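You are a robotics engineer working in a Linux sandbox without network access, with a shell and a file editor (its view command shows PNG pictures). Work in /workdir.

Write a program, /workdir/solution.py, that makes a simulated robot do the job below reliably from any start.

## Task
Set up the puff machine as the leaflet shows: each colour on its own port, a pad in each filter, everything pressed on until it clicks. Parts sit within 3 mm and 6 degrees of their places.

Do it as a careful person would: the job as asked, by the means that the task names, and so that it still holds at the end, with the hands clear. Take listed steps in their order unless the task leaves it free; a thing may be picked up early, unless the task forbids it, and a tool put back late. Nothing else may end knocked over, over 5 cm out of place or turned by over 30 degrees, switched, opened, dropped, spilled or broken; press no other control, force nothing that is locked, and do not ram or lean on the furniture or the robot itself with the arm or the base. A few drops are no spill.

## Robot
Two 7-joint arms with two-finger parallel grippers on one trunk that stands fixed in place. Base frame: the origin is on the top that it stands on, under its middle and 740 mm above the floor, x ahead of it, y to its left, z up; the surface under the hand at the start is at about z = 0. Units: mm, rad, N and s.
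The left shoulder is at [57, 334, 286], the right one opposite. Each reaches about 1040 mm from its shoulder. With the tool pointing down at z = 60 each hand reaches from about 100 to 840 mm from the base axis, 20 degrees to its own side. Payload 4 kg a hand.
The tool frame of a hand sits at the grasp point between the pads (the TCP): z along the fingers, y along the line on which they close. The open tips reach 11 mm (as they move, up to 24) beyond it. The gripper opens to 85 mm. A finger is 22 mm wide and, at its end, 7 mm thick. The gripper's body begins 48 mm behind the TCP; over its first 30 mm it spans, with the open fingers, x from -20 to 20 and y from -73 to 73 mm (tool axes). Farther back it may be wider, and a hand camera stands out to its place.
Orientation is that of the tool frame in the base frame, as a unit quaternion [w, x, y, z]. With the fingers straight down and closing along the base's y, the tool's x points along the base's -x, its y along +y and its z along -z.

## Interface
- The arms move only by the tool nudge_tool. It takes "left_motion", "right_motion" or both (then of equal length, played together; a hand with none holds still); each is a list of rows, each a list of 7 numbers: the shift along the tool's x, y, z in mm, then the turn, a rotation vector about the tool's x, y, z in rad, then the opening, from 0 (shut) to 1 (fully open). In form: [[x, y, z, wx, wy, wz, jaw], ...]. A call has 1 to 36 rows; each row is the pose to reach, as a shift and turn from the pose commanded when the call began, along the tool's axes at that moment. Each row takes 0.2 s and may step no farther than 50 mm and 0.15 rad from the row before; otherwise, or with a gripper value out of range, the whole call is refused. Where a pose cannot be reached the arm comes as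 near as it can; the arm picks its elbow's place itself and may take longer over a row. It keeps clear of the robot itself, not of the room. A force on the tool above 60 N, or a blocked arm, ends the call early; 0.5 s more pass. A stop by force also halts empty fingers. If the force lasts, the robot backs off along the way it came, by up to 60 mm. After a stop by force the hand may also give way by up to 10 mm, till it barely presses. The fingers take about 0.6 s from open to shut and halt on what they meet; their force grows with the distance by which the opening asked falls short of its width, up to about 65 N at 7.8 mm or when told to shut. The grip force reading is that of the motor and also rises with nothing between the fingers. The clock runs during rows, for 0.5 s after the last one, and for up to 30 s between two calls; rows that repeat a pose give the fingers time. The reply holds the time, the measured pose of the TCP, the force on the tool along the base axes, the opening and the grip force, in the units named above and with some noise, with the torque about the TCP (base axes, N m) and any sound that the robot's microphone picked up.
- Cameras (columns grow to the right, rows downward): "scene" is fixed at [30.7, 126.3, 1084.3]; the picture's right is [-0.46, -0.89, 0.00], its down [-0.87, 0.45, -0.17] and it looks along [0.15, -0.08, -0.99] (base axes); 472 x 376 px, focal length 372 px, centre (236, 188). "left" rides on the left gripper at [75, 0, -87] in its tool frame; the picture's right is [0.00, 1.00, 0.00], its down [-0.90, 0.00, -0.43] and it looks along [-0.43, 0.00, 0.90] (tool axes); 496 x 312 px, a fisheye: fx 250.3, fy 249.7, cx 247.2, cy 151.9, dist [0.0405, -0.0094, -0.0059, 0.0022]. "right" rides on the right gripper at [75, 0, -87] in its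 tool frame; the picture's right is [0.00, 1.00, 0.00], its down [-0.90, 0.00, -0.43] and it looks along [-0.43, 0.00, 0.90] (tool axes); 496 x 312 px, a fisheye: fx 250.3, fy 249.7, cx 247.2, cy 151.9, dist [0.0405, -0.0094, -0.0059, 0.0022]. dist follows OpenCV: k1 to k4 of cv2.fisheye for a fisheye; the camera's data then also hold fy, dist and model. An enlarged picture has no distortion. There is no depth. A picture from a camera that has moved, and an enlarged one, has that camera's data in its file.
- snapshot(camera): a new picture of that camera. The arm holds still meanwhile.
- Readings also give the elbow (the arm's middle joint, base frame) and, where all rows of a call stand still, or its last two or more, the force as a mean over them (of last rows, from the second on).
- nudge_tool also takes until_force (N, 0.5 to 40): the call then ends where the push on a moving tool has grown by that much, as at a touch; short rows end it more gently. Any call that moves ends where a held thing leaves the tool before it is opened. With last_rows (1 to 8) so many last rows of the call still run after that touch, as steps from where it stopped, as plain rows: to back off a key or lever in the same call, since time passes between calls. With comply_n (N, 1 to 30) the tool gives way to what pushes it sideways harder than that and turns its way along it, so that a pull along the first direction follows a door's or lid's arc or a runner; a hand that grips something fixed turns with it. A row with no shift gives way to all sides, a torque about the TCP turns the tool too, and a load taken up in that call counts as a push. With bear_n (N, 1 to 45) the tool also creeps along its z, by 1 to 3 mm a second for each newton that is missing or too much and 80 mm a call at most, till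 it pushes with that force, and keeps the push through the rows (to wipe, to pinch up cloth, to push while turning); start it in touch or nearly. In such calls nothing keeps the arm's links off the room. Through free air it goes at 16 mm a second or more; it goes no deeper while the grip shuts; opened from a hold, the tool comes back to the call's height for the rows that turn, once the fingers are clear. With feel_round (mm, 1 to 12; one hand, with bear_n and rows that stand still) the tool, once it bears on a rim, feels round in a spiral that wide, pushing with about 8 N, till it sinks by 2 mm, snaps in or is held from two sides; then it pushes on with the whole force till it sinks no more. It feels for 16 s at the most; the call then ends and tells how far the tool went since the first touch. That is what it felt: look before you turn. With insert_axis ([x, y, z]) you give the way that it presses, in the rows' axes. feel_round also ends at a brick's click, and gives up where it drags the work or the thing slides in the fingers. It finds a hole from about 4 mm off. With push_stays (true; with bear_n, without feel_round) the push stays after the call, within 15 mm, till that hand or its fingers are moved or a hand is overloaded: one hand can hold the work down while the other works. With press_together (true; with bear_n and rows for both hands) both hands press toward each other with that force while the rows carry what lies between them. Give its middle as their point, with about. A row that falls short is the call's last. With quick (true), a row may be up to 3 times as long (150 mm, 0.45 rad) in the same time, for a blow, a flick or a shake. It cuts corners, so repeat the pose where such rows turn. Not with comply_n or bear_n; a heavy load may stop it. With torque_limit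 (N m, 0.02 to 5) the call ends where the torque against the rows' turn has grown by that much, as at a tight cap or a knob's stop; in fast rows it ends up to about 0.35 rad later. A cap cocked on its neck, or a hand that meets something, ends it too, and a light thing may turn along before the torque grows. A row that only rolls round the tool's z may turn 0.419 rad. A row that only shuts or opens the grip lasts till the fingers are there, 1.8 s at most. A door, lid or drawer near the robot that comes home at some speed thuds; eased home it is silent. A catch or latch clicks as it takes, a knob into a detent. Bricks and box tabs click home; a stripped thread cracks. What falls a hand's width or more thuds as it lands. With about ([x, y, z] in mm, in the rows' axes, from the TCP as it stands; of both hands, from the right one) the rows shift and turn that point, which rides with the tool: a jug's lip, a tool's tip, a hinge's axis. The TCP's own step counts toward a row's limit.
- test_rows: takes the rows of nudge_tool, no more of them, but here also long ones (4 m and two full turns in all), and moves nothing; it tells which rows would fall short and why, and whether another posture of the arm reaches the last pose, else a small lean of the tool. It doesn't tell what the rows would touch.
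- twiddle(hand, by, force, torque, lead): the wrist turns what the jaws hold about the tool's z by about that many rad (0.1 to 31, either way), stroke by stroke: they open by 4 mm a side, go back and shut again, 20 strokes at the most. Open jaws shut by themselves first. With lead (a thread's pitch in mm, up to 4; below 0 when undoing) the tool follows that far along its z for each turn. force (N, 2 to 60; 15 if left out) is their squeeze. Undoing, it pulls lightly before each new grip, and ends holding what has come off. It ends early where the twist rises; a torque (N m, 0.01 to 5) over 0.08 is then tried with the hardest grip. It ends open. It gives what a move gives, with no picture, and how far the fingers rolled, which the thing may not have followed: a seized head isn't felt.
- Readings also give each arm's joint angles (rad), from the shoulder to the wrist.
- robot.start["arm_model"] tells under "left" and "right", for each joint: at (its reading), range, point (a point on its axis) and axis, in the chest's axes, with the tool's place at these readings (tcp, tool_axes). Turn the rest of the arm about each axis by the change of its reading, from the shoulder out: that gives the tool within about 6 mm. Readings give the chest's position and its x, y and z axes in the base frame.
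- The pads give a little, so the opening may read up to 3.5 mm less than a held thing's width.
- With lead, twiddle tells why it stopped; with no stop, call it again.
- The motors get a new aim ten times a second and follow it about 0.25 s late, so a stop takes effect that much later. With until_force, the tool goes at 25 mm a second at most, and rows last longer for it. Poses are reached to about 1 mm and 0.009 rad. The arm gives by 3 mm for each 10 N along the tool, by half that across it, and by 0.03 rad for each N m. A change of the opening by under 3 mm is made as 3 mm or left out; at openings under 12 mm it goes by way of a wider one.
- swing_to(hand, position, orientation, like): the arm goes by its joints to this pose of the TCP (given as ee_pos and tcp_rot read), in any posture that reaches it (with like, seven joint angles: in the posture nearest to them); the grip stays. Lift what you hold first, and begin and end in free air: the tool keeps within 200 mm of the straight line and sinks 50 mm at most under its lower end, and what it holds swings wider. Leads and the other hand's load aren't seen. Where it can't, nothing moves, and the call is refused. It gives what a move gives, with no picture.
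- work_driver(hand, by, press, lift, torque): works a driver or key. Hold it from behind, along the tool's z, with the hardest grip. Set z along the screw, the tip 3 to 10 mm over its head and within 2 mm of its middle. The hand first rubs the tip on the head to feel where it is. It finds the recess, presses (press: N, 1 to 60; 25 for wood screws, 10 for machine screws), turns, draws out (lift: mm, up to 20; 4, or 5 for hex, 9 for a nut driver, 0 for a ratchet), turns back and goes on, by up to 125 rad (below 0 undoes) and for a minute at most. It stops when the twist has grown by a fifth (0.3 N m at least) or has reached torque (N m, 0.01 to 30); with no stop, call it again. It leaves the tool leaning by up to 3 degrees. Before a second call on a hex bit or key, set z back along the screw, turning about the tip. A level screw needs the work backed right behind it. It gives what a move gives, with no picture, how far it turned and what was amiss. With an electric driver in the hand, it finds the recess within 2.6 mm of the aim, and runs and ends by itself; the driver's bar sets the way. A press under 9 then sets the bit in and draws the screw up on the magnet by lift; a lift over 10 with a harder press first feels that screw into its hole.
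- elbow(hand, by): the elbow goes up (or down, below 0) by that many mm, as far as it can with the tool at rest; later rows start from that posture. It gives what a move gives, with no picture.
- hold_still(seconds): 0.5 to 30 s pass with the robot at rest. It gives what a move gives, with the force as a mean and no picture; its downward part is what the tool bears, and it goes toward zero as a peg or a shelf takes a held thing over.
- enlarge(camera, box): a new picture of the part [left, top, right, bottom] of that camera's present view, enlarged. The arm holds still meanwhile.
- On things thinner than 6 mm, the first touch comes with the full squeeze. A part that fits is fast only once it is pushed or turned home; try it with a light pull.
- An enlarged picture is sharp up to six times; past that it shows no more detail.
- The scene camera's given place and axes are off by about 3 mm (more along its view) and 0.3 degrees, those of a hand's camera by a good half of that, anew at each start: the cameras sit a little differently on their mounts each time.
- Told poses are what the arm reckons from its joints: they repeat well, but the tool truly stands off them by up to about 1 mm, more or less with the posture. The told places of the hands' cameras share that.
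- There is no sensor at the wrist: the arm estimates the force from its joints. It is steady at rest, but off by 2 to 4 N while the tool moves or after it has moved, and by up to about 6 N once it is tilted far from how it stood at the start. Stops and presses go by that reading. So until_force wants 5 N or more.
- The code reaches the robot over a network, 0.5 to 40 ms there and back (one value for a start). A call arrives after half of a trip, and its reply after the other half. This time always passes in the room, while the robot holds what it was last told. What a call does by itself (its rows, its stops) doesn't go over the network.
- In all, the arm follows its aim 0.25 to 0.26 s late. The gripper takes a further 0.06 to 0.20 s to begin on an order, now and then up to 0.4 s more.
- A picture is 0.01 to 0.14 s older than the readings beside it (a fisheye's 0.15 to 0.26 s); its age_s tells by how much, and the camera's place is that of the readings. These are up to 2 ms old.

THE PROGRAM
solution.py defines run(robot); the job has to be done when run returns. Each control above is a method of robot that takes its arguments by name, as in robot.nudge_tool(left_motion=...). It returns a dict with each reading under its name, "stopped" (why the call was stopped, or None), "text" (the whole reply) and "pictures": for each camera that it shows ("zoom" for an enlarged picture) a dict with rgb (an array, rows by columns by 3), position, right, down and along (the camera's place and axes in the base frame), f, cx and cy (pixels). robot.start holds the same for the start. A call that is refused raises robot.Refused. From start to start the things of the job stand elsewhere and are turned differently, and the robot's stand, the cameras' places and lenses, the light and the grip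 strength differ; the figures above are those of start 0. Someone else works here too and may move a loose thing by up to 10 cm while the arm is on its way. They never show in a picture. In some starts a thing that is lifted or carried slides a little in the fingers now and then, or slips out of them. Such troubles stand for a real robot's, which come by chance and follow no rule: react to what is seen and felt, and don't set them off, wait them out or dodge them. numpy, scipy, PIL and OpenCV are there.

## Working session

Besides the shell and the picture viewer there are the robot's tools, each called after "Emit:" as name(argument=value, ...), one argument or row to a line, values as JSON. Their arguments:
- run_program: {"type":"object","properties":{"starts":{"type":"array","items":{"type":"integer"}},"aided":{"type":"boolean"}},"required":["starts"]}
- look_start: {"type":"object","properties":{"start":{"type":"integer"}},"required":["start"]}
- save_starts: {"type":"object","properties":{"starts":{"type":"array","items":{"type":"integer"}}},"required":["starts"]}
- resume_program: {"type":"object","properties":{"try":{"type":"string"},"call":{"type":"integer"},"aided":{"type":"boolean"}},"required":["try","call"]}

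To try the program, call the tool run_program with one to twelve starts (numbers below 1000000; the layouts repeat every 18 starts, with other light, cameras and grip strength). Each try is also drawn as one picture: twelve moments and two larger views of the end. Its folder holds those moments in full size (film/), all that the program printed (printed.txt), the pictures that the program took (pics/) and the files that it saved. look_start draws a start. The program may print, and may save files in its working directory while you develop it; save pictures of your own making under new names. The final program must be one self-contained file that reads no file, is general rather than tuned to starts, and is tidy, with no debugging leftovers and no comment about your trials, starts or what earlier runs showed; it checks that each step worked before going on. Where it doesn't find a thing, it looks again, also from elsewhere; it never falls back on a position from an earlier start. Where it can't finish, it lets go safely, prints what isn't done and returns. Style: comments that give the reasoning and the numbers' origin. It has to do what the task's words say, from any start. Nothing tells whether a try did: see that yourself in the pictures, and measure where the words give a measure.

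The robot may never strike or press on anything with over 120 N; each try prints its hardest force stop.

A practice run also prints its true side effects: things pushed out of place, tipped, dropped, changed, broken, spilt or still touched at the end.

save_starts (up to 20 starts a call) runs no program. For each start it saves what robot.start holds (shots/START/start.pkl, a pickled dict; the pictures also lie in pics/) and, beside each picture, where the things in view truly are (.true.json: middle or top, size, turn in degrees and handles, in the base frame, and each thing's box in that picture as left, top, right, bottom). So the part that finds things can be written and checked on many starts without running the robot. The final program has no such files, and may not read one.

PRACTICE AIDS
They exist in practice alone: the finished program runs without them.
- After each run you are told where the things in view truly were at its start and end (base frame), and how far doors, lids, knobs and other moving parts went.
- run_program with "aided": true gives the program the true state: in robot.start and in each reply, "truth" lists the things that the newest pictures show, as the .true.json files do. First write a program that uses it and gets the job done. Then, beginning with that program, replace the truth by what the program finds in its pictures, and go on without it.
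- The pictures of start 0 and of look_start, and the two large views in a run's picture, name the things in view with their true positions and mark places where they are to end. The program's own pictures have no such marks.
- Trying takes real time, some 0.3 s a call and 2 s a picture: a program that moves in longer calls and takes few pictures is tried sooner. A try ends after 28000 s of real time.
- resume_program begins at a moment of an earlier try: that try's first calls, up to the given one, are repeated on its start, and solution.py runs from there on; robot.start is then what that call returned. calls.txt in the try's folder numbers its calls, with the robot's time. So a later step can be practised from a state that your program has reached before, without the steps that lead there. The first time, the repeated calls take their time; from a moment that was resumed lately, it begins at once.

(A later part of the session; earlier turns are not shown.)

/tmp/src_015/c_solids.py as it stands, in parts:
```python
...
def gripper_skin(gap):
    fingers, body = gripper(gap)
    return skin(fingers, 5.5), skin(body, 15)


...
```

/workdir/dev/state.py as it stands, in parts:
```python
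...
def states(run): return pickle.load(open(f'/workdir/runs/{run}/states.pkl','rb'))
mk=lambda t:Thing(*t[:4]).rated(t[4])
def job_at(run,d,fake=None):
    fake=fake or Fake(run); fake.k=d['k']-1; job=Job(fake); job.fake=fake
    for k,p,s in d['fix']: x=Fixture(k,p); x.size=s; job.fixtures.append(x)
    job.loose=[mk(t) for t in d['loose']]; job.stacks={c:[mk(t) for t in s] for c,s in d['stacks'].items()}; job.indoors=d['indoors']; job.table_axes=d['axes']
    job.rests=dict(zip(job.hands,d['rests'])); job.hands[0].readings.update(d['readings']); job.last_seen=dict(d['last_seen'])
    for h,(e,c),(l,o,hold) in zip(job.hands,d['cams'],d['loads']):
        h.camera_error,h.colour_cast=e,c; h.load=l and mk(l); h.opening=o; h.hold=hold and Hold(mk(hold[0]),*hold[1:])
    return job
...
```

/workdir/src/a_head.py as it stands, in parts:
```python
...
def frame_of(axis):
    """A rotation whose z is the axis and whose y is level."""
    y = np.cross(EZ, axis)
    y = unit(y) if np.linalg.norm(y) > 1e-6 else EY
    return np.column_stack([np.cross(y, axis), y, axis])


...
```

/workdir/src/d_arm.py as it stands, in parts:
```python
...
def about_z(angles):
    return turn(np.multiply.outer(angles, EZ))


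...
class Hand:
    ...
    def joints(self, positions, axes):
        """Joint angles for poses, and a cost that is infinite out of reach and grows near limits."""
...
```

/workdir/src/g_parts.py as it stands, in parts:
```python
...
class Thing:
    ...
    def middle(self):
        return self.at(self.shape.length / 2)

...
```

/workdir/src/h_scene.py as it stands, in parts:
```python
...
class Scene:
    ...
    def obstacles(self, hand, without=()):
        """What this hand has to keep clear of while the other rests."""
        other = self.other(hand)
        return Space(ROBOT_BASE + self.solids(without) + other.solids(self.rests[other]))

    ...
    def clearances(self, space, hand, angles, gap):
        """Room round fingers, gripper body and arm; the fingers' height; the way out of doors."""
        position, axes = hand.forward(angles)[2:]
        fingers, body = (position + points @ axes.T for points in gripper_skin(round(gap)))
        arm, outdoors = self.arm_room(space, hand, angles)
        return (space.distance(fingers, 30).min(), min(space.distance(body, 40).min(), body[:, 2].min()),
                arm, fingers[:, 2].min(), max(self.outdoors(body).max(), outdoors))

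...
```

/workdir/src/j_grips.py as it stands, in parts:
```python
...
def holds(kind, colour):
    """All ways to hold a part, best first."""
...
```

View /tmp/a.png

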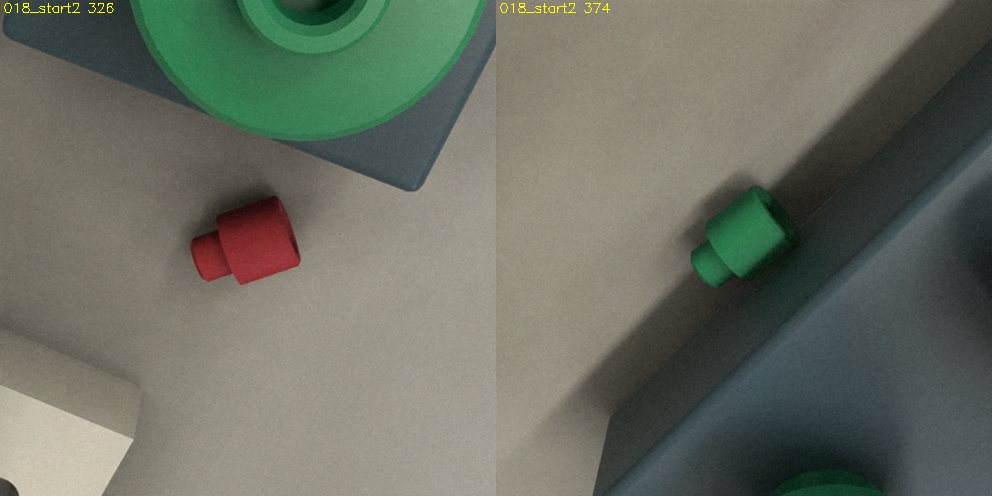

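```bash
cd /workdir; cat > /tmp/t.py <<'E'
exec(open('/workdir/dev/state.py').read())
run='018_start2'
S=states(run)
d=[d for d in S if d['name']=='attempt' and d['k']>=323][0]
job=job_at(run,d)
for th in [t for t in job.loose if t.kind=='seal']:
  print('==',th)
  for hold in holds(th.kind,th.colour):
    p=hold.part
    if not (abs(p.axis[1])>0.5 or (hold.fitting and abs(p.axis[0])>0.8)): continue
    for hand in job.hands:
        sp=job.obstacles(hand,[th])
        axes = frame_of(th.axis) @ about_z(np.arange(72) * np.pi / 36) @ frame_of(hold.part.axis).T
        positions = th.foot - axes @ hold.part.foot
        angles, costs = hand.joints(positions, axes)
        tips = positions[:, 2] + (axes[:, 2] @ gripper_skin(round(hold.gap))[0].T).min(axis=1)
        lean=np.degrees(np.arccos(-axes[:,2,2]))
        for k in np.argsort(lean)[:3]:
            print(p.axis,p.foot,hand.side,'lean',round(lean[k]),'tips',round(tips[k],1),'cost',round(costs[k],1),angles[k],np.round(job.clearances(sp,hand,angles[k],hold.width+6),1))
E
python /tmp/t.py | cut -c1-220
```

```text
== green seal
[-0.87  0.   -0.5 ] [20.42  0.   28.73] left lean 30 tips -2.6 cost inf [-0.74  0.87  0.    1.7   1.17  0.32 -1.69] [-17.2 -10.8  58.   -2.3   0. ]
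[-0.87  0.   -0.5 ] [20.42  0.   28.73] left lean 30 tips -3.9 cost 0.8 [-0.78  0.89  0.    1.65  1.07  0.43 -1.58] [-16.2  -9.   58.   -4.    0. ]
[-0.87  0.   -0.5 ] [20.42  0.   28.73] left lean 30 tips -3.9 cost inf [-0.7   0.86  0.    1.75  1.37  0.21 -1.91] [-18.8 -14.9  58.   -4.    0. ]
[-0.87  0.   -0.5 ] [20.42  0.   28.73] right lean 30 tips -2.6 cost 0.8 [ 0.74  0.87  0.    1.71 -1.1   0.44  1.86] [-17.2 -10.8  58.   -2.3   0. ]
[-0.87  0.   -0.5 ] [20.42  0.   28.73] right lean 30 tips -3.9 cost inf [ 0.7   0.85  0.    1.77 -1.3   0.34  2.07] [-16.2  -9.   58.   -4.    0. ]
[-0.87  0.   -0.5 ] [20.42  0.   28.73] right lean 30 tips -3.9 cost 0.2 [ 0.77  0.9   0.    1.63 -0.99  0.55  1.72] [-18.8 -14.9  58.   -4.    0. ]
[ 0.87  0.   -0.5 ] [-20.42   0.    28.73] left lean 30 tips -2.6 cost inf [-0.74  0.87  0.    1.7   1.17  0.32  1.45] [-17.2 -10.8  58.   -2.3   0. ]
[ 0.87  0.   -0.5 ] [-20.42   0.    28.73] left lean 30 tips -3.9 cost 0.8 [-0.78  0.89  0.    1.65  1.07  0.43  1.56] [-16.2  -9.   58.   -4.    0. ]
[ 0.87  0.   -0.5 ] [-20.42   0.    28.73] left lean 30 tips -3.9 cost inf [-0.7   0.86  0.    1.75  1.37  0.21  1.23] [-18.8 -14.9  58.   -4.    0. ]
[ 0.87  0.   -0.5 ] [-20.42   0.    28.73] right lean 30 tips -2.6 cost 0.8 [ 0.74  0.87  0.    1.71 -1.1   0.44 -1.29] [-17.2 -10.8  58.   -2.3   0. ]
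[ 0.87  0.   -0.5 ] [-20.42   0.    28.73] right lean 30 tips -3.9 cost inf [ 0.7   0.85  0.    1.77 -1.3   0.34 -1.07] [-16.2  -9.   58.   -4.    0. ]
[ 0.87  0.   -0.5 ] [-20.42   0.    28.73] right lean 30 tips -3.9 cost 0.2 [ 0.77  0.9   0.    1.63 -0.99  0.55 -1.42] [-18.8 -14.9  58.   -4.    0. ]
[-0.97  0.   -0.26] [21.64  0.   24.55] left lean 15 tips 1.1 cost 0.1 [-0.66  0.91  0.    1.43  0.24  0.59 -0.71] [-16.5  -8.1  58.    1.4   0. ]
[-0.97  0.   -0.26] [21.64  0.   24.55] left lean 16 tips -0.3 cost 0.0 [-0.7   0.94  0.    1.37  0.34  0.69 -0.8 ] [-15.5  -7.   58.   -0.3   0. ]
[-0.97  0.   -0.26] [21.64  0.   24.55] left lean 16 tips -0.3 cost 0.5 [-0.61  0.89  0.    1.49  0.1   0.5  -0.57] [-17.5  -8.1  58.   -0.3   0. ]
[-0.97  0.   -0.26] [21.64  0.   24.55] right lean 15 tips 1.1 cost 0.1 [ 0.63  0.89  0.    1.48 -0.32  0.6   1.  ] [-16.5  -8.1  58.    1.4   0. ]
[-0.97  0.   -0.26] [21.64  0.   24.55] right lean 16 tips -0.3 cost 0.5 [ 0.59  0.86  0.    1.56 -0.23  0.48  0.92] [-15.5  -7.   58.   -0.3   0. ]
[-0.97  0.   -0.26] [21.64  0.   24.55] right lean 16 tips -0.3 cost 0.0 [ 0.66  0.92  0.    1.4  -0.37  0.73  1.05] [-17.5  -8.1  58.   -0.3   0. ]
[ 0.97  0.   -0.26] [-21.64   0.    24.55] left lean 15 tips 1.1 cost 0.1 [-0.66  0.91  0.    1.43  0.24  0.59  2.43] [-16.5  -8.1  58.    1.4   0. ]
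[ 0.97  0.   -0.26] [-21.64   0.    24.55] left lean 16 tips -0.3 cost 0.0 [-0.7   0.94  0.    1.37  0.34  0.69  2.34] [-15.5  -7.   58.   -0.3   0. ]
[ 0.97  0.   -0.26] [-21.64   0.    24.55] left lean 16 tips -0.3 cost 0.5 [-0.61  0.89  0.    1.49  0.1   0.5   2.57] [-17.5  -8.1  58.   -0.3   0. ]
[ 0.97  0.   -0.26] [-21.64   0.    24.55] right lean 15 tips 1.1 cost 0.1 [ 0.63  0.89  0.    1.48 -0.32  0.6  -2.14] [-16.5  -8.1  58.    1.4   0. ]
[ 0.97  0.   -0.26] [-21.64   0.    24.55] right lean 16 tips -0.3 cost 0.5 [ 0.59  0.86  0.    1.56 -0.23  0.48 -2.22] [-15.5  -7.   58.   -0.3   0. ]
[ 0.97  0.   -0.26] [-21.64   0.    24.55] right lean 16 tips -0.3 cost 0.0 [ 0.66  0.92  0.    1.4  -0.37  0.73 -2.09] [-17.5  -8.1  58.   -0.3   0. ]
[-0.97  0.   -0.26] [21.6   0.   24.69] left lean 15 tips 1.2 cost 0.1 [-0.66  0.91  0.    1.43  0.24  0.59 -0.71] [-16.5  -8.2  58.    1.6   0. ]
[-0.97  0.   -0.26] [21.6   0.   24.69] left lean 16 tips -0.1 cost 0.0 [-0.7   0.94  0.    1.37  0.34  0.69 -0.8 ] [-15.5  -6.8  58.   -0.2   0. ]
[-0.97  0.   -0.26] [21.6   0.   24.69] left lean 16 tips -0.1 cost 0.4 [-0.61  0.89  0.    1.49  0.1   0.5  -0.57] [-17.5  -8.3  58.   -0.2   0. ]
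[-0.97  0.   -0.26] [21.6   0.   24.69] right lean 15 tips 1.2 cost 0.1 [ 0.63  0.89  0.    1.48 -0.32  0.6   1.  ] [-16.5  -8.2  58.    1.6   0. ]
[-0.97  0.   -0.26] [21.6   0.   24.69] right lean 16 tips -0.1 cost 0.5 [ 0.59  0.86  0.    1.56 -0.23  0.48  0.92] [-15.5  -6.8  58.   -0.2   0. ]
[-0.97  0.   -0.26] [21.6   0.   24.69] right lean 16 tips -0.1 cost 0.0 [ 0.66  0.92  0.    1.4  -0.37  0.73  1.05] [-17.5  -8.3  58.   -0.2   0. ]
[ 0.97  0.   -0.26] [-21.6    0.    24.69] left lean 15 tips 1.2 cost 0.1 [-0.66  0.91  0.    1.43  0.24  0.59  2.43] [-16.5  -8.2  58.    1.6   0. ]
[ 0.97  0.   -0.26] [-21.6    0.    24.69] left lean 16 tips -0.1 cost 0.0 [-0.7   0.94  0.    1.37  0.34  0.69  2.34] [-15.5  -6.8  58.   -0.2   0. ]
[ 0.97  0.   -0.26] [-21.6    0.    24.69] left lean 16 tips -0.1 cost 0.4 [-0.61  0.89  0.    1.49  0.1   0.5   2.57] [-17.5  -8.3  58.   -0.2   0. ]
[ 0.97  0.   -0.26] [-21.6    0.    24.69] right lean 15 tips 1.2 cost 0.1 [ 0.63  0.89  0.    1.48 -0.32  0.6  -2.14] [-16.5  -8.2  58.    1.6   0. ]
[ 0.97  0.   -0.26] [-21.6    0.    24.69] right lean 16 tips -0.1 cost 0.5 [ 0.59  0.86  0.    1.56 -0.23  0.48 -2.22] [-15.5  -6.8  58.   -0.2   0. ]
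[ 0.97  0.   -0.26] [-21.6    0.    24.69] right lean 16 tips -0.1 cost 0.0 [ 0.66  0.92  0.    1.4  -0.37  0.73 -2.09] [-17.5  -8.3  58.   -0.2   0. ]
[0. 1. 0.] [  0.  -12.5  16.1] left lean 0 tips 1.4 cost 0.0 [-0.58  1.07  0.    1.02 -0.    1.06  1.12] [-2.2  0.9 58.   1.9  0. ]
[0. 1. 0.] [  0.  -12.5  16.1] left lean 5 tips 0.4 cost 0.0 [-0.62  1.1   0.    0.94  0.08  1.14  1.04] [-2.2  2.  58.   0.9  0. ]
[0. 1. 0.] [  0.  -12.5  16.1] left lean 5 tips 0.4 cost 0.0 [-0.54  1.04  0.    1.09 -0.1   0.98  1.21] [-4.6 -2.7 58.   0.9  0. ]
[0. 1. 0.] [  0.  -12.5  16.1] right lean 0 tips 1.4 cost 0.0 [0.52 1.01 0.   1.15 0.   0.98 2.22] [-2.2  0.9 58.   1.9  0. ]
[0. 1. 0.] [  0.  -12.5  16.1] right lean 5 tips 0.4 cost 0.0 [0.48 0.98 0.   1.23 0.09 0.88 2.12] [-2.2  2.  58.   0.9  0. ]
[0. 1. 0.] [  0.  -12.5  16.1] right lean 5 tips 0.4 cost 0.0 [ 0.56  1.05  0.    1.06 -0.08  1.09  2.29] [-4.6 -2.7 58.   0.9  0. ]
[-0. -1. -0.] [ 0.  12.5 16.1] left lean 0 tips 1.4 cost 0.0 [-0.58  1.07  0.    1.02 -0.    1.06 -2.02] [-2.2  0.9 58.   1.9  0. ]
[-0. -1. -0.] [ 0.  12.5 16.1] left lean 5 tips 0.4 cost 0.0 [-0.62  1.1   0.    0.94  0.08  1.14 -2.1 ] [-2.2  2.  58.   0.9  0. ]
[-0. -1. -0.] [ 0.  12.5 16.1] left lean 5 tips 0.4 cost 0.0 [-0.54  1.04  0.    1.09 -0.1   0.98 -1.93] [-4.6 -2.7 58.   0.9  0. ]
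[-0. -1. -0.] [ 0.  12.5 16.1] right lean 0 tips 1.4 cost 0.0 [ 0.52  1.01  0.    1.15  0.    0.98 -0.92] [-2.2  0.9 58.   1.9  0. ]
[-0. -1. -0.] [ 0.  12.5 16.1] right lean 5 tips 0.4 cost 0.0 [ 0.48  0.98  0.    1.23  0.09  0.88 -1.02] [-2.2  2.  58.   0.9  0. ]
[-0. -1. -0.] [ 0.  12.5 16.1] right lean 5 tips 0.4 cost 0.0 [ 0.56  1.05  0.    1.06 -0.08  1.09 -0.85] [-4.6 -2.7 58.   0.9  0. ]
[-0.87  0.   -0.5 ] [18.52  0.   32.02] left lean 30 tips 1.2 cost inf [-0.74  0.86  0.    1.7   1.15  0.32 -1.67] [-17.2  -8.2  58.    1.5   0. ]
[-0.87  0.   -0.5 ] [18.52  0.   32.02] left lean 30 tips -0.1 cost 0.8 [-0.78  0.88  0.    1.65  1.05  0.43 -1.56] [-15.9  -9.3  58.   -0.2   0. ]
[-0.87  0.   -0.5 ] [18.52  0.   32.02] left lean 30 tips -0.1 cost inf [-0.7   0.85  0.    1.75  1.34  0.21 -1.87] [-18.4 -11.1  58.   -0.2   0. ]
[-0.87  0.   -0.5 ] [18.52  0.   32.02] right lean 30 tips 1.2 cost 0.7 [ 0.74  0.86  0.    1.7  -1.09  0.44  1.84] [-17.2  -8.2  58.    1.5   0. ]
[-0.87  0.   -0.5 ] [18.52  0.   32.02] right lean 30 tips -0.1 cost inf [ 0.7   0.84  0.    1.77 -1.28  0.34  2.05] [-15.9  -9.3  58.   -0.2   0. ]
[-0.87  0.   -0.5 ] [18.52  0.   32.02] right lean 30 tips -0.1 cost 0.2 [ 0.77  0.89  0.    1.63 -0.98  0.56  1.71] [-18.4 -11.1  58.   -0.2   0. ]
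[ 0.87  0.   -0.5 ] [-18.52   0.    32.02] left lean 30 tips 1.2 cost inf [-0.74  0.86  0.    1.7   1.15  0.32  1.47] [-17.2  -8.2  58.    1.5   0. ]
[ 0.87  0.   -0.5 ] [-18.52   0.    32.02] left lean 30 tips -0.1 cost 0.8 [-0.78  0.88  0.    1.65  1.05  0.43  1.58] [-15.9  -9.3  58.   -0.2   0. ]
[ 0.87  0.   -0.5 ] [-18.52   0.    32.02] left lean 30 tips -0.1 cost inf [-0.7   0.85  0.    1.75  1.34  0.21  1.27] [-18.4 -11.1  58.   -0.2   0. ]
[ 0.87  0.   -0.5 ] [-18.52   0.    32.02] right lean 30 tips 1.2 cost 0.7 [ 0.74  0.86  0.    1.7  -1.09  0.44 -1.3 ] [-17.2  -8.2  58.    1.5   0. ]
[ 0.87  0.   -0.5 ] [-18.52   0.    32.02] right lean 30 tips -0.1 cost inf [ 0.7   0.84  0.    1.77 -1.28  0.34 -1.09] [-15.9  -9.3  58.   -0.2   0. ]
[ 0.87  0.   -0.5 ] [-18.52   0.    32.02] right lean 30 tips -0.1 cost 0.2 [ 0.77  0.89  0.    1.63 -0.98  0.56 -1.44] [-18.4 -11.1  58.   -0.2   0. ]
[-1.  0. -0.] [21.3   0.   10.44] left lean 0 tips -4.6 cost 0.0 [-0.59  1.05  0.    1.07 -0.    1.02 -0.46] [-15.8  -7.5  58.   -4.2   0. ]
[-1.  0. -0.] [21.3   0.   10.44] left lean 5 tips -5.9 cost 0.0 [-0.63  1.09  0.    0.99  0.09  1.1  -0.54] [-15.1  -6.5  58.   -5.9   0. ]
[-1.  0. -0.] [21.3   0.   10.44] left lean 5 tips -5.9 cost 0.0 [-0.55  1.03  0.    1.13 -0.1   0.95 -0.36] [-17.3  -9.4  58.   -5.9   0. ]
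[-1.  0. -0.] [21.3   0.   10.44] right lean 0 tips -4.6 cost 0.0 [0.53 1.   0.   1.19 0.   0.95 0.66] [-15.8  -7.5  58.   -4.2   0. ]
[-1.  0. -0.] [21.3   0.   10.44] right lean 5 tips -5.9 cost 0.0 [0.49 0.97 0.   1.27 0.09 0.85 0.56] [-15.1  -6.5  58.   -5.9   0. ]
[-1.  0. -0.] [21.3   0.   10.44] right lean 5 tips -5.9 cost 0.0 [ 0.56  1.04  0.    1.1  -0.08  1.06  0.73] [-17.3  -9.4  58.   -5.9   0. ]
[-1.  0. -0.] [21.3   0.   16.24] left lean 0 tips 1.2 cost 0.0 [-0.59  1.05  0.    1.06 -0.    1.03 -0.46] [-15.8  -5.7  58.    1.6   0. ]
[-1.  0. -0.] [21.3   0.   16.24] left lean 5 tips -0.1 cost 0.0 [-0.63  1.08  0.    0.99  0.09  1.12 -0.54] [-15.4  -9.3  58.   -0.1   0. ]
[-1.  0. -0.] [21.3   0.   16.24] left lean 5 tips -0.1 cost 0.0 [-0.55  1.02  0.    1.13 -0.1   0.96 -0.36] [-16.9  -8.8  58.   -0.1   0. ]
[-1.  0. -0.] [21.3   0.   16.24] right lean 0 tips 1.2 cost 0.0 [0.53 1.   0.   1.18 0.   0.96 0.66] [-15.8  -5.7  58.    1.6   0. ]
[-1.  0. -0.] [21.3   0.   16.24] right lean 5 tips -0.1 cost 0.0 [0.49 0.96 0.   1.27 0.09 0.86 0.56] [-15.4  -9.3  58.   -0.1   0. ]
[-1.  0. -0.] [21.3   0.   16.24] right lean 5 tips -0.1 cost 0.0 [ 0.56  1.04  0.    1.09 -0.08  1.07  0.73] [-16.9  -8.8  58.   -0.1   0. ]
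[ 1.  0. -0.] [-21.3    0.    10.44] left lean 0 tips -4.6 cost 0.1 [-0.59  1.05  0.    1.07 -0.    1.02  2.68] [-15.8  -7.5  58.   -4.2   0. ]
[ 1.  0. -0.] [-21.3    0.    10.44] left lean 5 tips -5.9 cost 0.0 [-0.63  1.09  0.    0.99  0.09  1.1   2.6 ] [-15.1  -6.5  58.   -5.9   0. ]
[ 1.  0. -0.] [-21.3    0.    10.44] left lean 5 tips -5.9 cost 0.4 [-0.55  1.03  0.    1.13 -0.1   0.95  2.78] [-17.3  -9.4  58.   -5.9   0. ]
[ 1.  0. -0.] [-21.3    0.    10.44] right lean 0 tips -4.6 cost 0.0 [ 0.53  1.    0.    1.19  0.    0.95 -2.48] [-15.8  -7.5  58.   -4.2   0. ]
[ 1.  0. -0.] [-21.3    0.    10.44] right lean 5 tips -5.9 cost 0.0 [ 0.49  0.97  0.    1.27  0.09  0.85 -2.58] [-15.1  -6.5  58.   -5.9   0. ]
[ 1.  0. -0.] [-21.3    0.    10.44] right lean 5 tips -5.9 cost 0.0 [ 0.56  1.04  0.    1.1  -0.08  1.06 -2.41] [-17.3  -9.4  58.   -5.9   0. ]
[ 1.  0. -0.] [-21.3    0.    16.24] left lean 0 tips 1.2 cost 0.1 [-0.59  1.05  0.    1.06 -0.    1.03  2.68] [-15.8  -5.7  58.    1.6   0. ]
[ 1.  0. -0.] [-21.3    0.    16.24] left lean 5 tips -0.1 cost 0.0 [-0.63  1.08  0.    0.99  0.09  1.12  2.6 ] [-15.4  -9.3  58.   -0.1   0. ]
[ 1.  0. -0.] [-21.3    0.    16.24] left lean 5 tips -0.1 cost 0.3 [-0.55  1.02  0.    1.13 -0.1   0.96  2.78] [-16.9  -8.8  58.   -0.1   0. ]
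[ 1.  0. -0.] [-21.3    0.    16.24] right lean 0 tips 1.2 cost 0.0 [ 0.53  1.    0.    1.18  0.    0.96 -2.48] [-15.8  -5.7  58.    1.6   0. ]
[ 1.  0. -0.] [-21.3    0.    16.24] right lean 5 tips -0.1 cost 0.0 [ 0.49  0.96  0.    1.27  0.09  0.86 -2.58] [-15.4  -9.3  58.   -0.1   0. ]
[ 1.  0. -0.] [-21.3    0.    16.24] right lean 5 tips -0.1 cost 0.0 [ 0.56  1.04  0.    1.09 -0.08  1.07 -2.41] [-16.9  -8.8  58.   -0.1   0. ]
== red seal
[-0.87  0.   -0.5 ] [20.42  0.   28.73] left lean 30 tips -2.6 cost inf [-0.27  0.95  0.    1.48 -0.82  0.36  1.28] [ -1.1 -10.8  58.   -2.3   0. ]
[-0.87  0.   -0.5 ] [20.42  0.   28.73] left lean 30 tips -3.9 cost inf [-0.31  0.93  0.    1.53 -0.81  0.25  1.28] [ -2.6 -14.9  58.   -4.    0. ]
[-0.87  0.   -0.5 ] [20.42  0.   28.73] left lean 30 tips -3.9 cost 0.6 [-0.24  0.97  0.    1.43 -0.84  0.47  1.27] [ 0.5 -8.  58.  -4.   0. ]
[-0.87  0.   -0.5 ] [20.42  0.   28.73] right lean 30 tips -2.6 cost inf [ 0.77  1.55  0.    0.04 -0.52  1.57  1.6 ] [ -1.1 -10.8  58.   -2.3   0. ]
[-0.87  0.   -0.5 ] [20.42  0.   28.73] right lean 30 tips -3.9 cost 0.2 [ 0.77  1.34  0.    0.53 -0.56  1.25  1.79] [ -2.6 -14.9  58.   -4.    0. ]
[-0.87  0.   -0.5 ] [20.42  0.   28.73] right lean 30 tips -3.9 cost inf [ 0.77  1.56  0.    0.   -0.52  1.66  1.54] [-14.4  -9.1  58.   -4.1   0. ]
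[ 0.87  0.   -0.5 ] [-20.42   0.    28.73] left lean 30 tips -2.6 cost inf [-0.27  0.95  0.    1.48 -0.82  0.36 -1.86] [ -1.1 -10.8  58.   -2.3   0. ]
[ 0.87  0.   -0.5 ] [-20.42   0.    28.73] left lean 30 tips -3.9 cost inf [-0.31  0.93  0.    1.53 -0.81  0.25 -1.87] [ -2.6 -14.9  58.   -4.    0. ]
[ 0.87  0.   -0.5 ] [-20.42   0.    28.73] left lean 30 tips -3.9 cost 0.6 [-0.24  0.97  0.    1.43 -0.84  0.47 -1.88] [ 0.5 -8.  58.  -4.   0. ]
[ 0.87  0.   -0.5 ] [-20.42   0.    28.73] right lean 30 tips -2.6 cost inf [ 0.77  1.55  0.    0.04 -0.52  1.57 -1.55] [ -1.1 -10.8  58.   -2.3   0. ]
[ 0.87  0.   -0.5 ] [-20.42   0.    28.73] right lean 30 tips -3.9 cost 0.2 [ 0.77  1.34  0.    0.53 -0.56  1.25 -1.35] [ -2.6 -14.9  58.   -4.    0. ]
[ 0.87  0.   -0.5 ] [-20.42   0.    28.73] right lean 30 tips -3.9 cost inf [ 0.77  1.56  0.    0.   -0.52  1.66 -1.6 ] [-14.4  -9.1  58.   -4.1   0. ]
[-0.97  0.   -0.26] [21.64  0.   24.55] left lean 15 tips 1.1 cost 0.0 [-0.34  1.02  0.    1.16 -0.18  0.74  0.6 ] [ 3.2 -8.  58.   1.4  0. ]
[-0.97  0.   -0.26] [21.64  0.   24.55] left lean 16 tips -0.3 cost 0.0 [-0.38  1.    0.    1.22 -0.06  0.65  0.49] [ 0.9 -9.4 58.  -0.3  0. ]
[-0.97  0.   -0.26] [21.64  0.   24.55] left lean 16 tips -0.3 cost 0.0 [-0.3   1.05  0.    1.09 -0.28  0.83  0.68] [ 4.2 -7.8 58.  -0.3  0. ]
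[-0.97  0.   -0.26] [21.64  0.   24.55] right lean 15 tips 1.1 cost inf [ 0.66  1.52  0.    0.   -0.26  1.6   1.47] [ 1.3 -7.8 58.   1.2  0. ]
[-0.97  0.   -0.26] [21.64  0.   24.55] right lean 16 tips -0.3 cost 0.2 [ 0.66  1.29  0.    0.52 -0.27  1.23  1.57] [ 0.9 -9.4 58.  -0.3  0. ]
[-0.97  0.   -0.26] [21.64  0.   24.55] right lean 16 tips -0.3 cost inf [ 0.67  1.52  0.    0.   -0.27  1.68  1.45] [-15.9  -9.4  58.   -1.9   0. ]
[ 0.97  0.   -0.26] [-21.64   0.    24.55] left lean 15 tips 1.1 cost 0.0 [-0.34  1.02  0.    1.16 -0.18  0.74 -2.54] [ 3.2 -8.  58.   1.4  0. ]
[ 0.97  0.   -0.26] [-21.64   0.    24.55] left lean 16 tips -0.3 cost 0.1 [-0.38  1.    0.    1.22 -0.06  0.65 -2.65] [ 0.9 -9.4 58.  -0.3  0. ]
[ 0.97  0.   -0.26] [-21.64   0.    24.55] left lean 16 tips -0.3 cost 0.0 [-0.3   1.05  0.    1.09 -0.28  0.83 -2.46] [ 4.2 -7.8 58.  -0.3  0. ]
[ 0.97  0.   -0.26] [-21.64   0.    24.55] right lean 15 tips 1.1 cost inf [ 0.66  1.52  0.    0.   -0.26  1.6  -1.67] [ 1.3 -7.8 58.   1.2  0. ]
[ 0.97  0.   -0.26] [-21.64   0.    24.55] right lean 16 tips -0.3 cost 0.2 [ 0.66  1.29  0.    0.52 -0.27  1.23 -1.57] [ 0.9 -9.4 58.  -0.3  0. ]
[ 0.97  0.   -0.26] [-21.64   0.    24.55] right lean 16 tips -0.3 cost inf [ 0.67  1.52  0.    0.   -0.27  1.68 -1.69] [-15.9  -9.4  58.   -1.9   0. ]
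[-0.97  0.   -0.26] [21.6   0.   24.69] left lean 15 tips 1.2 cost 0.0 [-0.34  1.02  0.    1.16 -0.18  0.74  0.6 ] [ 3.3 -8.2 58.   1.6  0. ]
[-0.97  0.   -0.26] [21.6   0.   24.69] left lean 16 tips -0.1 cost 0.0 [-0.38  1.    0.    1.22 -0.06  0.65  0.49] [ 1.1 -9.5 58.  -0.2  0. ]
[-0.97  0.   -0.26] [21.6   0.   24.69] left lean 16 tips -0.1 cost 0.0 [-0.3   1.05  0.    1.09 -0.28  0.83  0.68] [ 4.3 -8.  58.  -0.2  0. ]
[-0.97  0.   -0.26] [21.6   0.   24.69] right lean 15 tips 1.2 cost inf [ 0.66  1.52  0.    0.   -0.26  1.6   1.47] [ 1.3 -8.  58.   1.4  0. ]
[-0.97  0.   -0.26] [21.6   0.   24.69] right lean 16 tips -0.1 cost 0.2 [ 0.66  1.29  0.    0.52 -0.27  1.23  1.57] [ 1.1 -9.5 58.  -0.2  0. ]
[-0.97  0.   -0.26] [21.6   0.   24.69] right lean 16 tips -0.1 cost inf [ 0.67  1.52  0.    0.   -0.27  1.68  1.45] [-15.9  -9.5  58.   -1.8   0. ]
[ 0.97  0.   -0.26] [-21.6    0.    24.69] left lean 15 tips 1.2 cost 0.0 [-0.34  1.02  0.    1.16 -0.18  0.74 -2.54] [ 3.3 -8.2 58.   1.6  0. ]
[ 0.97  0.   -0.26] [-21.6    0.    24.69] left lean 16 tips -0.1 cost 0.1 [-0.38  1.    0.    1.22 -0.06  0.65 -2.65] [ 1.1 -9.5 58.  -0.2  0. ]
[ 0.97  0.   -0.26] [-21.6    0.    24.69] left lean 16 tips -0.1 cost 0.0 [-0.3   1.05  0.    1.09 -0.28  0.83 -2.46] [ 4.3 -8.  58.  -0.2  0. ]
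[ 0.97  0.   -0.26] [-21.6    0.    24.69] right lean 15 tips 1.2 cost inf [ 0.66  1.52  0.    0.   -0.26  1.6  -1.67] [ 1.3 -8.  58.   1.4  0. ]
[ 0.97  0.   -0.26] [-21.6    0.    24.69] right lean 16 tips -0.1 cost 0.2 [ 0.66  1.29  0.    0.52 -0.27  1.23 -1.57] [ 1.1 -9.5 58.  -0.2  0. ]
[ 0.97  0.   -0.26] [-21.6    0.    24.69] right lean 16 tips -0.1 cost inf [ 0.67  1.52  0.    0.   -0.27  1.68 -1.69] [-15.9  -9.5  58.   -1.8   0. ]
[0. 1. 0.] [  0.  -12.5  16.1] left lean 0 tips 1.4 cost 0.0 [-0.4   1.25  0.    0.59 -0.    1.3   1.99] [10.4  1.6 58.   1.9  0. ]
[0. 1. 0.] [  0.  -12.5  16.1] left lean 5 tips 0.4 cost 0.0 [-0.44  1.21  0.    0.69  0.09  1.21  1.92] [10.7 -0.6 58.   0.9  0. ]
[0. 1. 0.] [  0.  -12.5  16.1] left lean 5 tips 0.4 cost 0.4 [-0.37  1.3   0.    0.47 -0.08  1.41  2.04] [ 9.8  4.  58.   0.9  0. ]
[0. 1. 0.] [  0.  -12.5  16.1] right lean 0 tips 1.4 cost inf [ 0.54  1.51  0.    0.   -0.    1.64  2.93] [-0.8 -0.3 58.   0.7  0. ]
[0. 1. 0.] [  0.  -12.5  16.1] right lean 5 tips 0.4 cost inf [0.53 1.37 0.   0.32 0.02 1.37 2.92] [10.7 -0.6 58.   0.9  0. ]
[0. 1. 0.] [  0.  -12.5  16.1] right lean 5 tips 0.4 cost inf [ 0.55  1.51  0.    0.   -0.02  1.72  2.93] [-20.5  -6.8  58.   -1.9   0. ]
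[-0. -1. -0.] [ 0.  12.5 16.1] left lean 0 tips 1.4 cost 0.0 [-0.4   1.25  0.    0.59 -0.    1.3  -1.15] [10.4  1.6 58.   1.9  0. ]
[-0. -1. -0.] [ 0.  12.5 16.1] left lean 5 tips 0.4 cost 0.0 [-0.44  1.21  0.    0.69  0.09  1.21 -1.22] [10.7 -0.6 58.   0.9  0. ]
[-0. -1. -0.] [ 0.  12.5 16.1] left lean 5 tips 0.4 cost 0.4 [-0.37  1.3   0.    0.47 -0.08  1.41 -1.1 ] [ 9.8  4.  58.   0.9  0. ]
[-0. -1. -0.] [ 0.  12.5 16.1] right lean 0 tips 1.4 cost inf [ 0.54  1.51  0.    0.   -0.    1.64 -0.21] [-0.8 -0.3 58.   0.7  0. ]
[-0. -1. -0.] [ 0.  12.5 16.1] right lean 5 tips 0.4 cost inf [ 0.53  1.37  0.    0.32  0.02  1.37 -0.22] [10.7 -0.6 58.   0.9  0. ]
[-0. -1. -0.] [ 0.  12.5 16.1] right lean 5 tips 0.4 cost inf [ 0.55  1.51  0.    0.   -0.02  1.72 -0.21] [-20.5  -6.8  58.   -1.9   0. ]
[-0.87  0.   -0.5 ] [18.52  0.   32.02] left lean 30 tips 1.2 cost inf [-0.27  0.94  0.    1.48 -0.81  0.37  1.26] [-1.1 -8.8 58.   1.5  0. ]
[-0.87  0.   -0.5 ] [18.52  0.   32.02] left lean 30 tips -0.1 cost inf [-0.31  0.93  0.    1.53 -0.79  0.25  1.25] [ -2.8 -11.1  58.   -0.2   0. ]
[-0.87  0.   -0.5 ] [18.52  0.   32.02] left lean 30 tips -0.1 cost 0.5 [-0.23  0.97  0.    1.42 -0.82  0.48  1.25] [ 0.7 -8.6 58.  -0.2  0. ]
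[-0.87  0.   -0.5 ] [18.52  0.   32.02] right lean 30 tips 1.2 cost inf [ 0.77  1.54  0.    0.03 -0.52  1.58  1.59] [-1.1 -8.8 58.   1.5  0. ]
[-0.87  0.   -0.5 ] [18.52  0.   32.02] right lean 30 tips -0.1 cost 0.2 [ 0.77  1.33  0.    0.53 -0.56  1.26  1.79] [ -2.8 -11.1  58.   -0.2   0. ]
[-0.87  0.   -0.5 ] [18.52  0.   32.02] right lean 30 tips -0.1 cost inf [ 0.77  1.56  0.    0.   -0.52  1.67  1.54] [-13.   -9.4  58.   -0.5   0. ]
[ 0.87  0.   -0.5 ] [-18.52   0.    32.02] left lean 30 tips 1.2 cost inf [-0.27  0.94  0.    1.48 -0.81  0.37 -1.88] [-1.1 -8.8 58.   1.5  0. ]
[ 0.87  0.   -0.5 ] [-18.52   0.    32.02] left lean 30 tips -0.1 cost inf [-0.31  0.93  0.    1.53 -0.79  0.25 -1.89] [ -2.8 -11.1  58.   -0.2   0. ]
[ 0.87  0.   -0.5 ] [-18.52   0.    32.02] left lean 30 tips -0.1 cost 0.5 [-0.23  0.97  0.    1.42 -0.82  0.48 -1.89] [ 0.7 -8.6 58.  -0.2  0. ]
[ 0.87  0.   -0.5 ] [-18.52   0.    32.02] right lean 30 tips 1.2 cost inf [ 0.77  1.54  0.    0.03 -0.52  1.58 -1.55] [-1.1 -8.8 58.   1.5  0. ]
[ 0.87  0.   -0.5 ] [-18.52   0.    32.02] right lean 30 tips -0.1 cost 0.2 [ 0.77  1.33  0.    0.53 -0.56  1.26 -1.36] [ -2.8 -11.1  58.   -0.2   0. ]
[ 0.87  0.   -0.5 ] [-18.52   0.    32.02] right lean 30 tips -0.1 cost inf [ 0.77  1.56  0.    0.   -0.52  1.67 -1.6 ] [-13.   -9.4  58.   -0.5   0. ]
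[-1.  0. -0.] [21.3   0.   10.44] left lean 0 tips -4.6 cost 0.0 [-0.4   1.22  0.    0.67 -0.    1.25  0.42] [-0.1 -7.5 58.  -4.2  0. ]
[-1.  0. -0.] [21.3   0.   10.44] left lean 5 tips -5.9 cost 0.0 [-0.43  1.19  0.    0.76  0.09  1.16  0.35] [ 0.4 -8.4 58.  -5.9  0. ]
[-1.  0. -0.] [21.3   0.   10.44] left lean 5 tips -5.9 cost 0.1 [-0.36  1.27  0.    0.56 -0.08  1.35  0.48] [ 0.1 -6.5 58.  -5.9  0. ]
[-1.  0. -0.] [21.3   0.   10.44] right lean 0 tips -4.6 cost inf [ 0.55  1.51  0.    0.   -0.    1.63  1.37] [-2.8 -8.4 58.  -5.2  0. ]
[-1.  0. -0.] [21.3   0.   10.44] right lean 5 tips -5.9 cost 1.0 [0.54 1.36 0.   0.35 0.02 1.34 1.36] [ 0.4 -8.4 58.  -5.9  0. ]
[-1.  0. -0.] [21.3   0.   10.44] right lean 5 tips -5.9 cost inf [ 0.56  1.52  0.    0.   -0.02  1.71  1.37] [-20.3  -9.1  58.   -8.3   0. ]
[-1.  0. -0.] [21.3   0.   16.24] left lean 0 tips 1.2 cost 0.0 [-0.4   1.22  0.    0.67 -0.    1.26  0.42] [ 3.6 -5.7 58.   1.6  0. ]
[-1.  0. -0.] [21.3   0.   16.24] left lean 5 tips -0.1 cost 0.0 [-0.44  1.18  0.    0.76  0.09  1.17  0.35] [ 1.3 -8.  58.  -0.2  0. ]
[-1.  0. -0.] [21.3   0.   16.24] left lean 5 tips -0.1 cost 0.1 [-0.36  1.27  0.    0.56 -0.08  1.36  0.48] [ 3.9 -6.7 58.  -0.2  0. ]
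[-1.  0. -0.] [21.3   0.   16.24] right lean 0 tips 1.2 cost inf [ 0.55  1.51  0.    0.   -0.    1.64  1.37] [-3.1 -6.8 58.   0.5  0. ]
[-1.  0. -0.] [21.3   0.   16.24] right lean 5 tips -0.1 cost 1.0 [0.54 1.35 0.   0.35 0.02 1.35 1.36] [ 1.3 -8.  58.  -0.2  0. ]
[-1.  0. -0.] [21.3   0.   16.24] right lean 5 tips -0.1 cost inf [ 0.56  1.51  0.    0.   -0.02  1.72  1.37] [-19.8  -6.6  58.   -2.9   0. ]
[ 1.  0. -0.] [-21.3    0.    10.44] left lean 0 tips -4.6 cost 0.2 [-0.4   1.22  0.    0.67 -0.    1.25 -2.72] [-0.1 -7.5 58.  -4.2  0. ]
[ 1.  0. -0.] [-21.3    0.    10.44] left lean 5 tips -5.9 cost 0.4 [-0.43  1.19  0.    0.76  0.09  1.16 -2.79] [ 0.4 -8.4 58.  -5.9  0. ]
[ 1.  0. -0.] [-21.3    0.    10.44] left lean 5 tips -5.9 cost 0.1 [-0.36  1.27  0.    0.56 -0.08  1.35 -2.66] [ 0.1 -6.5 58.  -5.9  0. ]
[ 1.  0. -0.] [-21.3    0.    10.44] right lean 0 tips -4.6 cost inf [ 0.55  1.51  0.    0.   -0.    1.63 -1.77] [-2.8 -8.4 58.  -5.2  0. ]
[ 1.  0. -0.] [-21.3    0.    10.44] right lean 5 tips -5.9 cost 1.0 [ 0.54  1.36  0.    0.35  0.02  1.34 -1.78] [ 0.4 -8.4 58.  -5.9  0. ]
[ 1.  0. -0.] [-21.3    0.    10.44] right lean 5 tips -5.9 cost inf [ 0.56  1.52  0.    0.   -0.02  1.71 -1.77] [-20.3  -9.1  58.   -8.3   0. ]
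[ 1.  0. -0.] [-21.3    0.    16.24] left lean 0 tips 1.2 cost 0.2 [-0.4   1.22  0.    0.67 -0.    1.26 -2.72] [ 3.6 -5.7 58.   1.6  0. ]
[ 1.  0. -0.] [-21.3    0.    16.24] left lean 5 tips -0.1 cost 0.4 [-0.44  1.18  0.    0.76  0.09  1.17 -2.79] [ 1.3 -8.  58.  -0.2  0. ]
[ 1.  0. -0.] [-21.3    0.    16.24] left lean 5 tips -0.1 cost 0.1 [-0.36  1.27  0.    0.56 -0.08  1.36 -2.66] [ 3.9 -6.7 58.  -0.2  0. ]
[ 1.  0. -0.] [-21.3    0.    16.24] right lean 0 tips 1.2 cost inf [ 0.55  1.51  0.    0.   -0.    1.64 -1.77] [-3.1 -6.8 58.   0.5  0. ]
[ 1.  0. -0.] [-21.3    0.    16.24] right lean 5 tips -0.1 cost 1.0 [ 0.54  1.35  0.    0.35  0.02  1.35 -1.78] [ 1.3 -8.  58.  -0.2  0. ]
[ 1.  0. -0.] [-21.3    0.    16.24] right lean 5 tips -0.1 cost inf [ 0.56  1.51  0.    0.   -0.02  1.72 -1.77] [-19.8  -6.6  58.   -2.9   0. ]
```

```bash
cd /workdir; grep -n "seal\|pad" runs/018_start1/trace.txt | cut -c1-200 | head -24; cat > /tmp/t.py <<'E'
exec(open('/workdir/dev/state.py').read())
run='018_start1'
for d in states(run):
    if d['name'] in('attempt','measure') and d['k']<262:
        print(d['name'],d['k'],[a[:2] if isinstance(a,tuple) else a for a in d['args']],[(t[1],t[0],mk(t).middle.round(1).tolist(),round(t[4],2)) for t in d['loose'] if t[0] in('seal','pad') and t[2][1]>0])
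E
python /tmp/t.py | cut -c1-220
```

```text
8:   pad q0.74 tilt 0/0 d[0.1, -0.2, -0.0]
9:   red seal q0.88 tilt 90/90 d[-2.9, -0.8, -5.7]
10:   pad q0.64 tilt 0/0 d[-0.2, -0.1, 0.0]
13:   green seal q0.92 tilt 90/90 d[0.5, 0.6, -0.6]
30:  [180] seen pad q0.78 tilt 0/0 d[1.2, -0.7, -0.0]
31:  [174] took pad left slant -0.1 lean 0 gap 39.5 open 56 cost 2.8 foot [ 0.1  0.  29.8]
32:  [189] load slant -0.1 foot [ 0.5 -1.2 30.2] gap 39.5 pad q0.91 tilt 0/0 d[1.5, -0.7, -0.3]
35:  [194] inspect pad q0.95 tilt 0/0 d[0.5, -0.9, -19.3] [-0.   0.5  0.7] [265.0, -57.0, 95.0]
36:[174..196] done ('pad', 'red') t 341.6
37:  [202] seen pad q0.77 tilt 0/0 d[0.1, -0.4, -0.0]
38:  [196] took pad right slant 0.0 lean 0 gap 40.1 open 56 cost 3.3 foot [ 0.4  0.  28.5]
39:  [211] load slant 0.1 foot [ 0.6  0.6 29.2] gap 40.1 pad q0.68 tilt 0/0 d[-0.4, -0.3, -0.7]
42:  [216] inspect pad q0.74 tilt 0/0 d[-0.6, -0.2, -0.0] [-0.2  0.5 -0. ] [266.0, 27.0, 160.0]
43:[196..218] done ('pad', 'green') t 381.7
152:[..697] TROUBLE the red seal is no longer where it was
153:  [728] seen red seal q0.77 tilt 90/90 d[0.8, -1.0, 0.4]
154:  [724] took red seal left slant 59.6 lean 30 gap 16.3 open 35 cost 7.5 foot [-17.9   0.   31.8]
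155:  [737] load slant 59.8 foot [-19.1  -0.8  31.4] gap 16.3 red seal q0.59 tilt 0/1 d[1.2, -0.2, 0.3]
159:  [756] inspect red seal q0.48 tilt 2/1 d[0.2, -1.0, -0.3] [ 0.2 -0.5 -0.1] [265.0, -58.0, 101.0]
160:[698..758] done ('seal', 'red') t 1615.0
attempt 116 ['cup', 'red'] [('red', 'seal', [358.1, 111.2, 17.3], 0.88), ('white', 'pad', [366.8, 120.9, 7.0], 0.64)]
measure 120 [('cup', 'red'), None] [('red', 'seal', [358.1, 111.2, 17.3], 0.88), ('white', 'pad', [366.8, 120.9, 7.0], 0.64)]
attempt 143 ['cup', 'green'] [('red', 'seal', [358.1, 111.2, 17.3], 0.88), ('white', 'pad', [366.8, 120.9, 7.0], 0.64)]
measure 147 [('cup', 'green'), None] [('red', 'seal', [358.1, 111.2, 17.3], 0.88), ('white', 'pad', [366.8, 120.9, 7.0], 0.64)]
attempt 174 ['pad', 'red'] [('red', 'seal', [358.1, 111.2, 17.3], 0.88), ('white', 'pad', [366.8, 120.9, 7.0], 0.64)]
measure 180 [('pad', 'white'), None] [('red', 'seal', [358.1, 111.2, 17.3], 0.88), ('white', 'pad', [366.8, 120.9, 7.0], 0.64)]
attempt 196 ['pad', 'green'] [('red', 'seal', [358.1, 111.2, 17.3], 0.88), ('white', 'pad', [366.8, 120.9, 7.0], 0.64)]
measure 202 [('pad', 'white'), None] [('red', 'seal', [358.1, 111.2, 17.3], 0.88), ('white', 'pad', [366.8, 120.9, 7.0], 0.64)]
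attempt 218 ['cover', 'red'] [('red', 'seal', [358.1, 111.2, 17.3], 0.88)]
measure 225 [('cover', 'red'), None] [('red', 'seal', [358.1, 111.2, 17.3], 0.88)]
attempt 245 ['cover', 'green'] [('red', 'seal', [358.1, 111.2, 17.3], 0.88)]
measure 251 [('cover', 'green'), None] [('red', 'seal', [358.1, 111.2, 17.3], 0.88)]
```

```bash
cd /workdir; sed -n '/e-cigarette left\|e-cigarette right/,$p' runs/018_start5/trace.txt | cut -c1-190 | head -60
```

```text
  [344] took red e-cigarette left slant 14.6 lean 16 gap 9.8 open 24 cost 1.6 foot [-17.    0.   95.1]
  [357] load slant 11.8 foot [-13.1   0.4  97.1] gap 9.8 red e-cigarette q0.63 tilt 3/1 d[-1.2, -0.8, -1.0]
  [360] load slant -8.4 foot [ 13.9   0.2 106.2] gap 9.8 red e-cigarette q0.44 tilt 20/4 d[-2.1, -11.1, -7.2]
  [363] load slant -6.0 foot [  9.6   0.4 107.5] gap 9.8 red e-cigarette q0.30 tilt 2/24 d[-0.5, -6.3, -11.8]
  [354] aim lean 6 socket-port [-0.4  0.8]
  [366] press 19.3:2(-2,0) -1.8:2(-1,0) -3.3:2(-1,-0) -5.5:1(-0,-2)
  [372] load slant -5.5 foot [  8.8   0.2 107.6] gap 9.8 red e-cigarette q0.31 tilt 1/22 d[-0.7, -5.8, -11.7]
  [369] aim lean 6 socket-port [-0.8  0.6]
  [375] press 19.1:3(-0,-1) -1.6:2(-0,-0) -4.0:3(-0,0) -5.4:2(-1,-1)
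  [381] load slant -2.2 foot [  2.9   0.4 108. ] gap 9.8 red e-cigarette q0.39 tilt 3/21 d[-0.0, -3.6, -11.9]
  [378] aim lean 2 socket-port [-0.8  0.7]
  [384] press 19.6:2(-3,0) -1.9:2(-1,-0) -3.8:2(-2,0) -5.6:3(-2,-0)
[..387] TROUBLE the red e-cigarette does not go into its socket
[..397] TROUBLE the red e-cigarette is no longer where it was
  [403] seen red e-cigarette q0.67 tilt 34/90 d[3.9, 22.5, 40.2]
  [407] seen red e-cigarette q0.75 tilt 34/90 d[1.8, 20.6, 40.1]
[..412] TROUBLE the fingers shut to 0.0 mm on the red e-cigarette
  [419] seen red e-cigarette q0.72 tilt 52/90 d[0.5, 12.5, 30.0]
  [423] seen red e-cigarette q0.58 tilt 54/90 d[0.4, 11.5, 28.4]
[..428] TROUBLE the fingers shut to 0.0 mm on the red e-cigarette
  [434] seen red e-cigarette q0.58 tilt 57/90 d[-0.2, 7.9, 26.4]
[..439] TROUBLE the fingers shut to 0.0 mm on the red e-cigarette
  [444] seen red e-cigarette q0.87 tilt 90/90 d[-0.3, -16.8, 9.8]
  [449] seen red e-cigarette q0.82 tilt 99/90 d[0.5, 12.9, 7.6]
  [454] seen red e-cigarette q0.74 tilt 127/90 d[1.1, 9.6, 12.1]
[..454] TROUBLE seen from close by, the red e-cigarette has no room for the right hand
  [459] seen red e-cigarette q0.68 tilt 110/90 d[-1.1, 10.3, 16.8]
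[..459] TROUBLE no hand has room to take the red e-cigarette
  [464] seen red e-cigarette q0.75 tilt 118/90 d[0.1, 8.3, 12.5]
[..464] TROUBLE seen from close by, the red e-cigarette has no room for the right hand
  [469] seen red e-cigarette q0.65 tilt 102/90 d[-7.1, 29.6, 17.5]
[..469] TROUBLE no hand has room to take the red e-cigarette
  [474] seen red e-cigarette q0.83 tilt 108/90 d[2.5, 1.9, 14.5]
  [478] seen red e-cigarette q0.58 tilt 101/90 d[-0.1, 9.6, 20.5]
[..483] TROUBLE the fingers shut to 0.0 mm on the red e-cigarette
  [489] seen red e-cigarette q0.71 tilt 85/90 d[-1.1, -1.3, 4.0]
  [493] seen red e-cigarette q0.76 tilt 82/90 d[0.1, -0.0, 6.7]
[..498] TROUBLE the fingers shut to 0.0 mm on the red e-cigarette
  [505] seen red e-cigarette q0.76 tilt 105/90 d[4.0, 7.2, 12.6]
  [509] seen red e-cigarette q0.75 tilt 108/90 d[-0.3, 4.9, 14.6]
[..514] TROUBLE the fingers shut to 0.0 mm on the red e-cigarette
  [519] seen green e-cigarette q0.65 tilt 1/0 d[-0.8, 2.4, 0.0]
  [515] took green e-cigarette left slant -14.9 lean 15 gap 9.4 open 24 cost 1.4 foot [17.2  0.  96.3]
  [528] load slant -17.7 foot [20.4 -1.2 89. ] gap 9.4 green e-cigarette q0.86 tilt 3/0 d[1.0, 1.4, 5.3]
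  [531] load slant -18.0 foot [21.  -1.4 87.6] gap 9.4 green e-cigarette q0.86 tilt 0/2 d[1.9, 0.8, 7.1]
  [525] aim lean 18 socket-port [-0.8  1.9]
  [539] load slant -17.7 foot [21.  -1.5 87.8] gap 9.4 green e-cigarette q0.88 tilt 0/3 d[2.2, 1.0, 6.9]
  [536] aim lean 18 socket-port [-0.9  1.9]
  [547] load slant -17.6 foot [20.8 -1.1 87.6] gap 9.4 green e-cigarette q0.87 tilt 0/3 d[1.7, 0.2, 7.4]
  [544] aim lean 18 socket-port [-1.   1.9]
[..552] TROUBLE the green e-cigarette does not go into its socket
  [562] seen green e-cigarette q0.67 tilt 90/90 d[-0.1, 2.3, -0.8]
[..562] TROUBLE seen from close by, the green e-cigarette has no room for the left hand
  [568] seen green e-cigarette q0.79 tilt 106/90 d[1.2, 0.3, 13.5]
  [572] seen green e-cigarette q0.80 tilt 106/90 d[-0.8, 1.9, 12.9]
[..577] TROUBLE the fingers shut to 0.0 mm on the green e-cigarette
  [582] seen green e-cigarette q0.78 tilt 106/90 d[-1.8, -1.6, 13.0]
  [586] seen green e-cigarette q0.79 tilt 106/90 d[-1.5, 2.0, 12.9]
  [590] seen green e-cigarette q0.78 tilt 106/90 d[-1.7, -1.9, 12.9]
  [594] seen green e-cigarette q0.79 tilt 105/90 d[-1.6, 1.8, 12.6]
```

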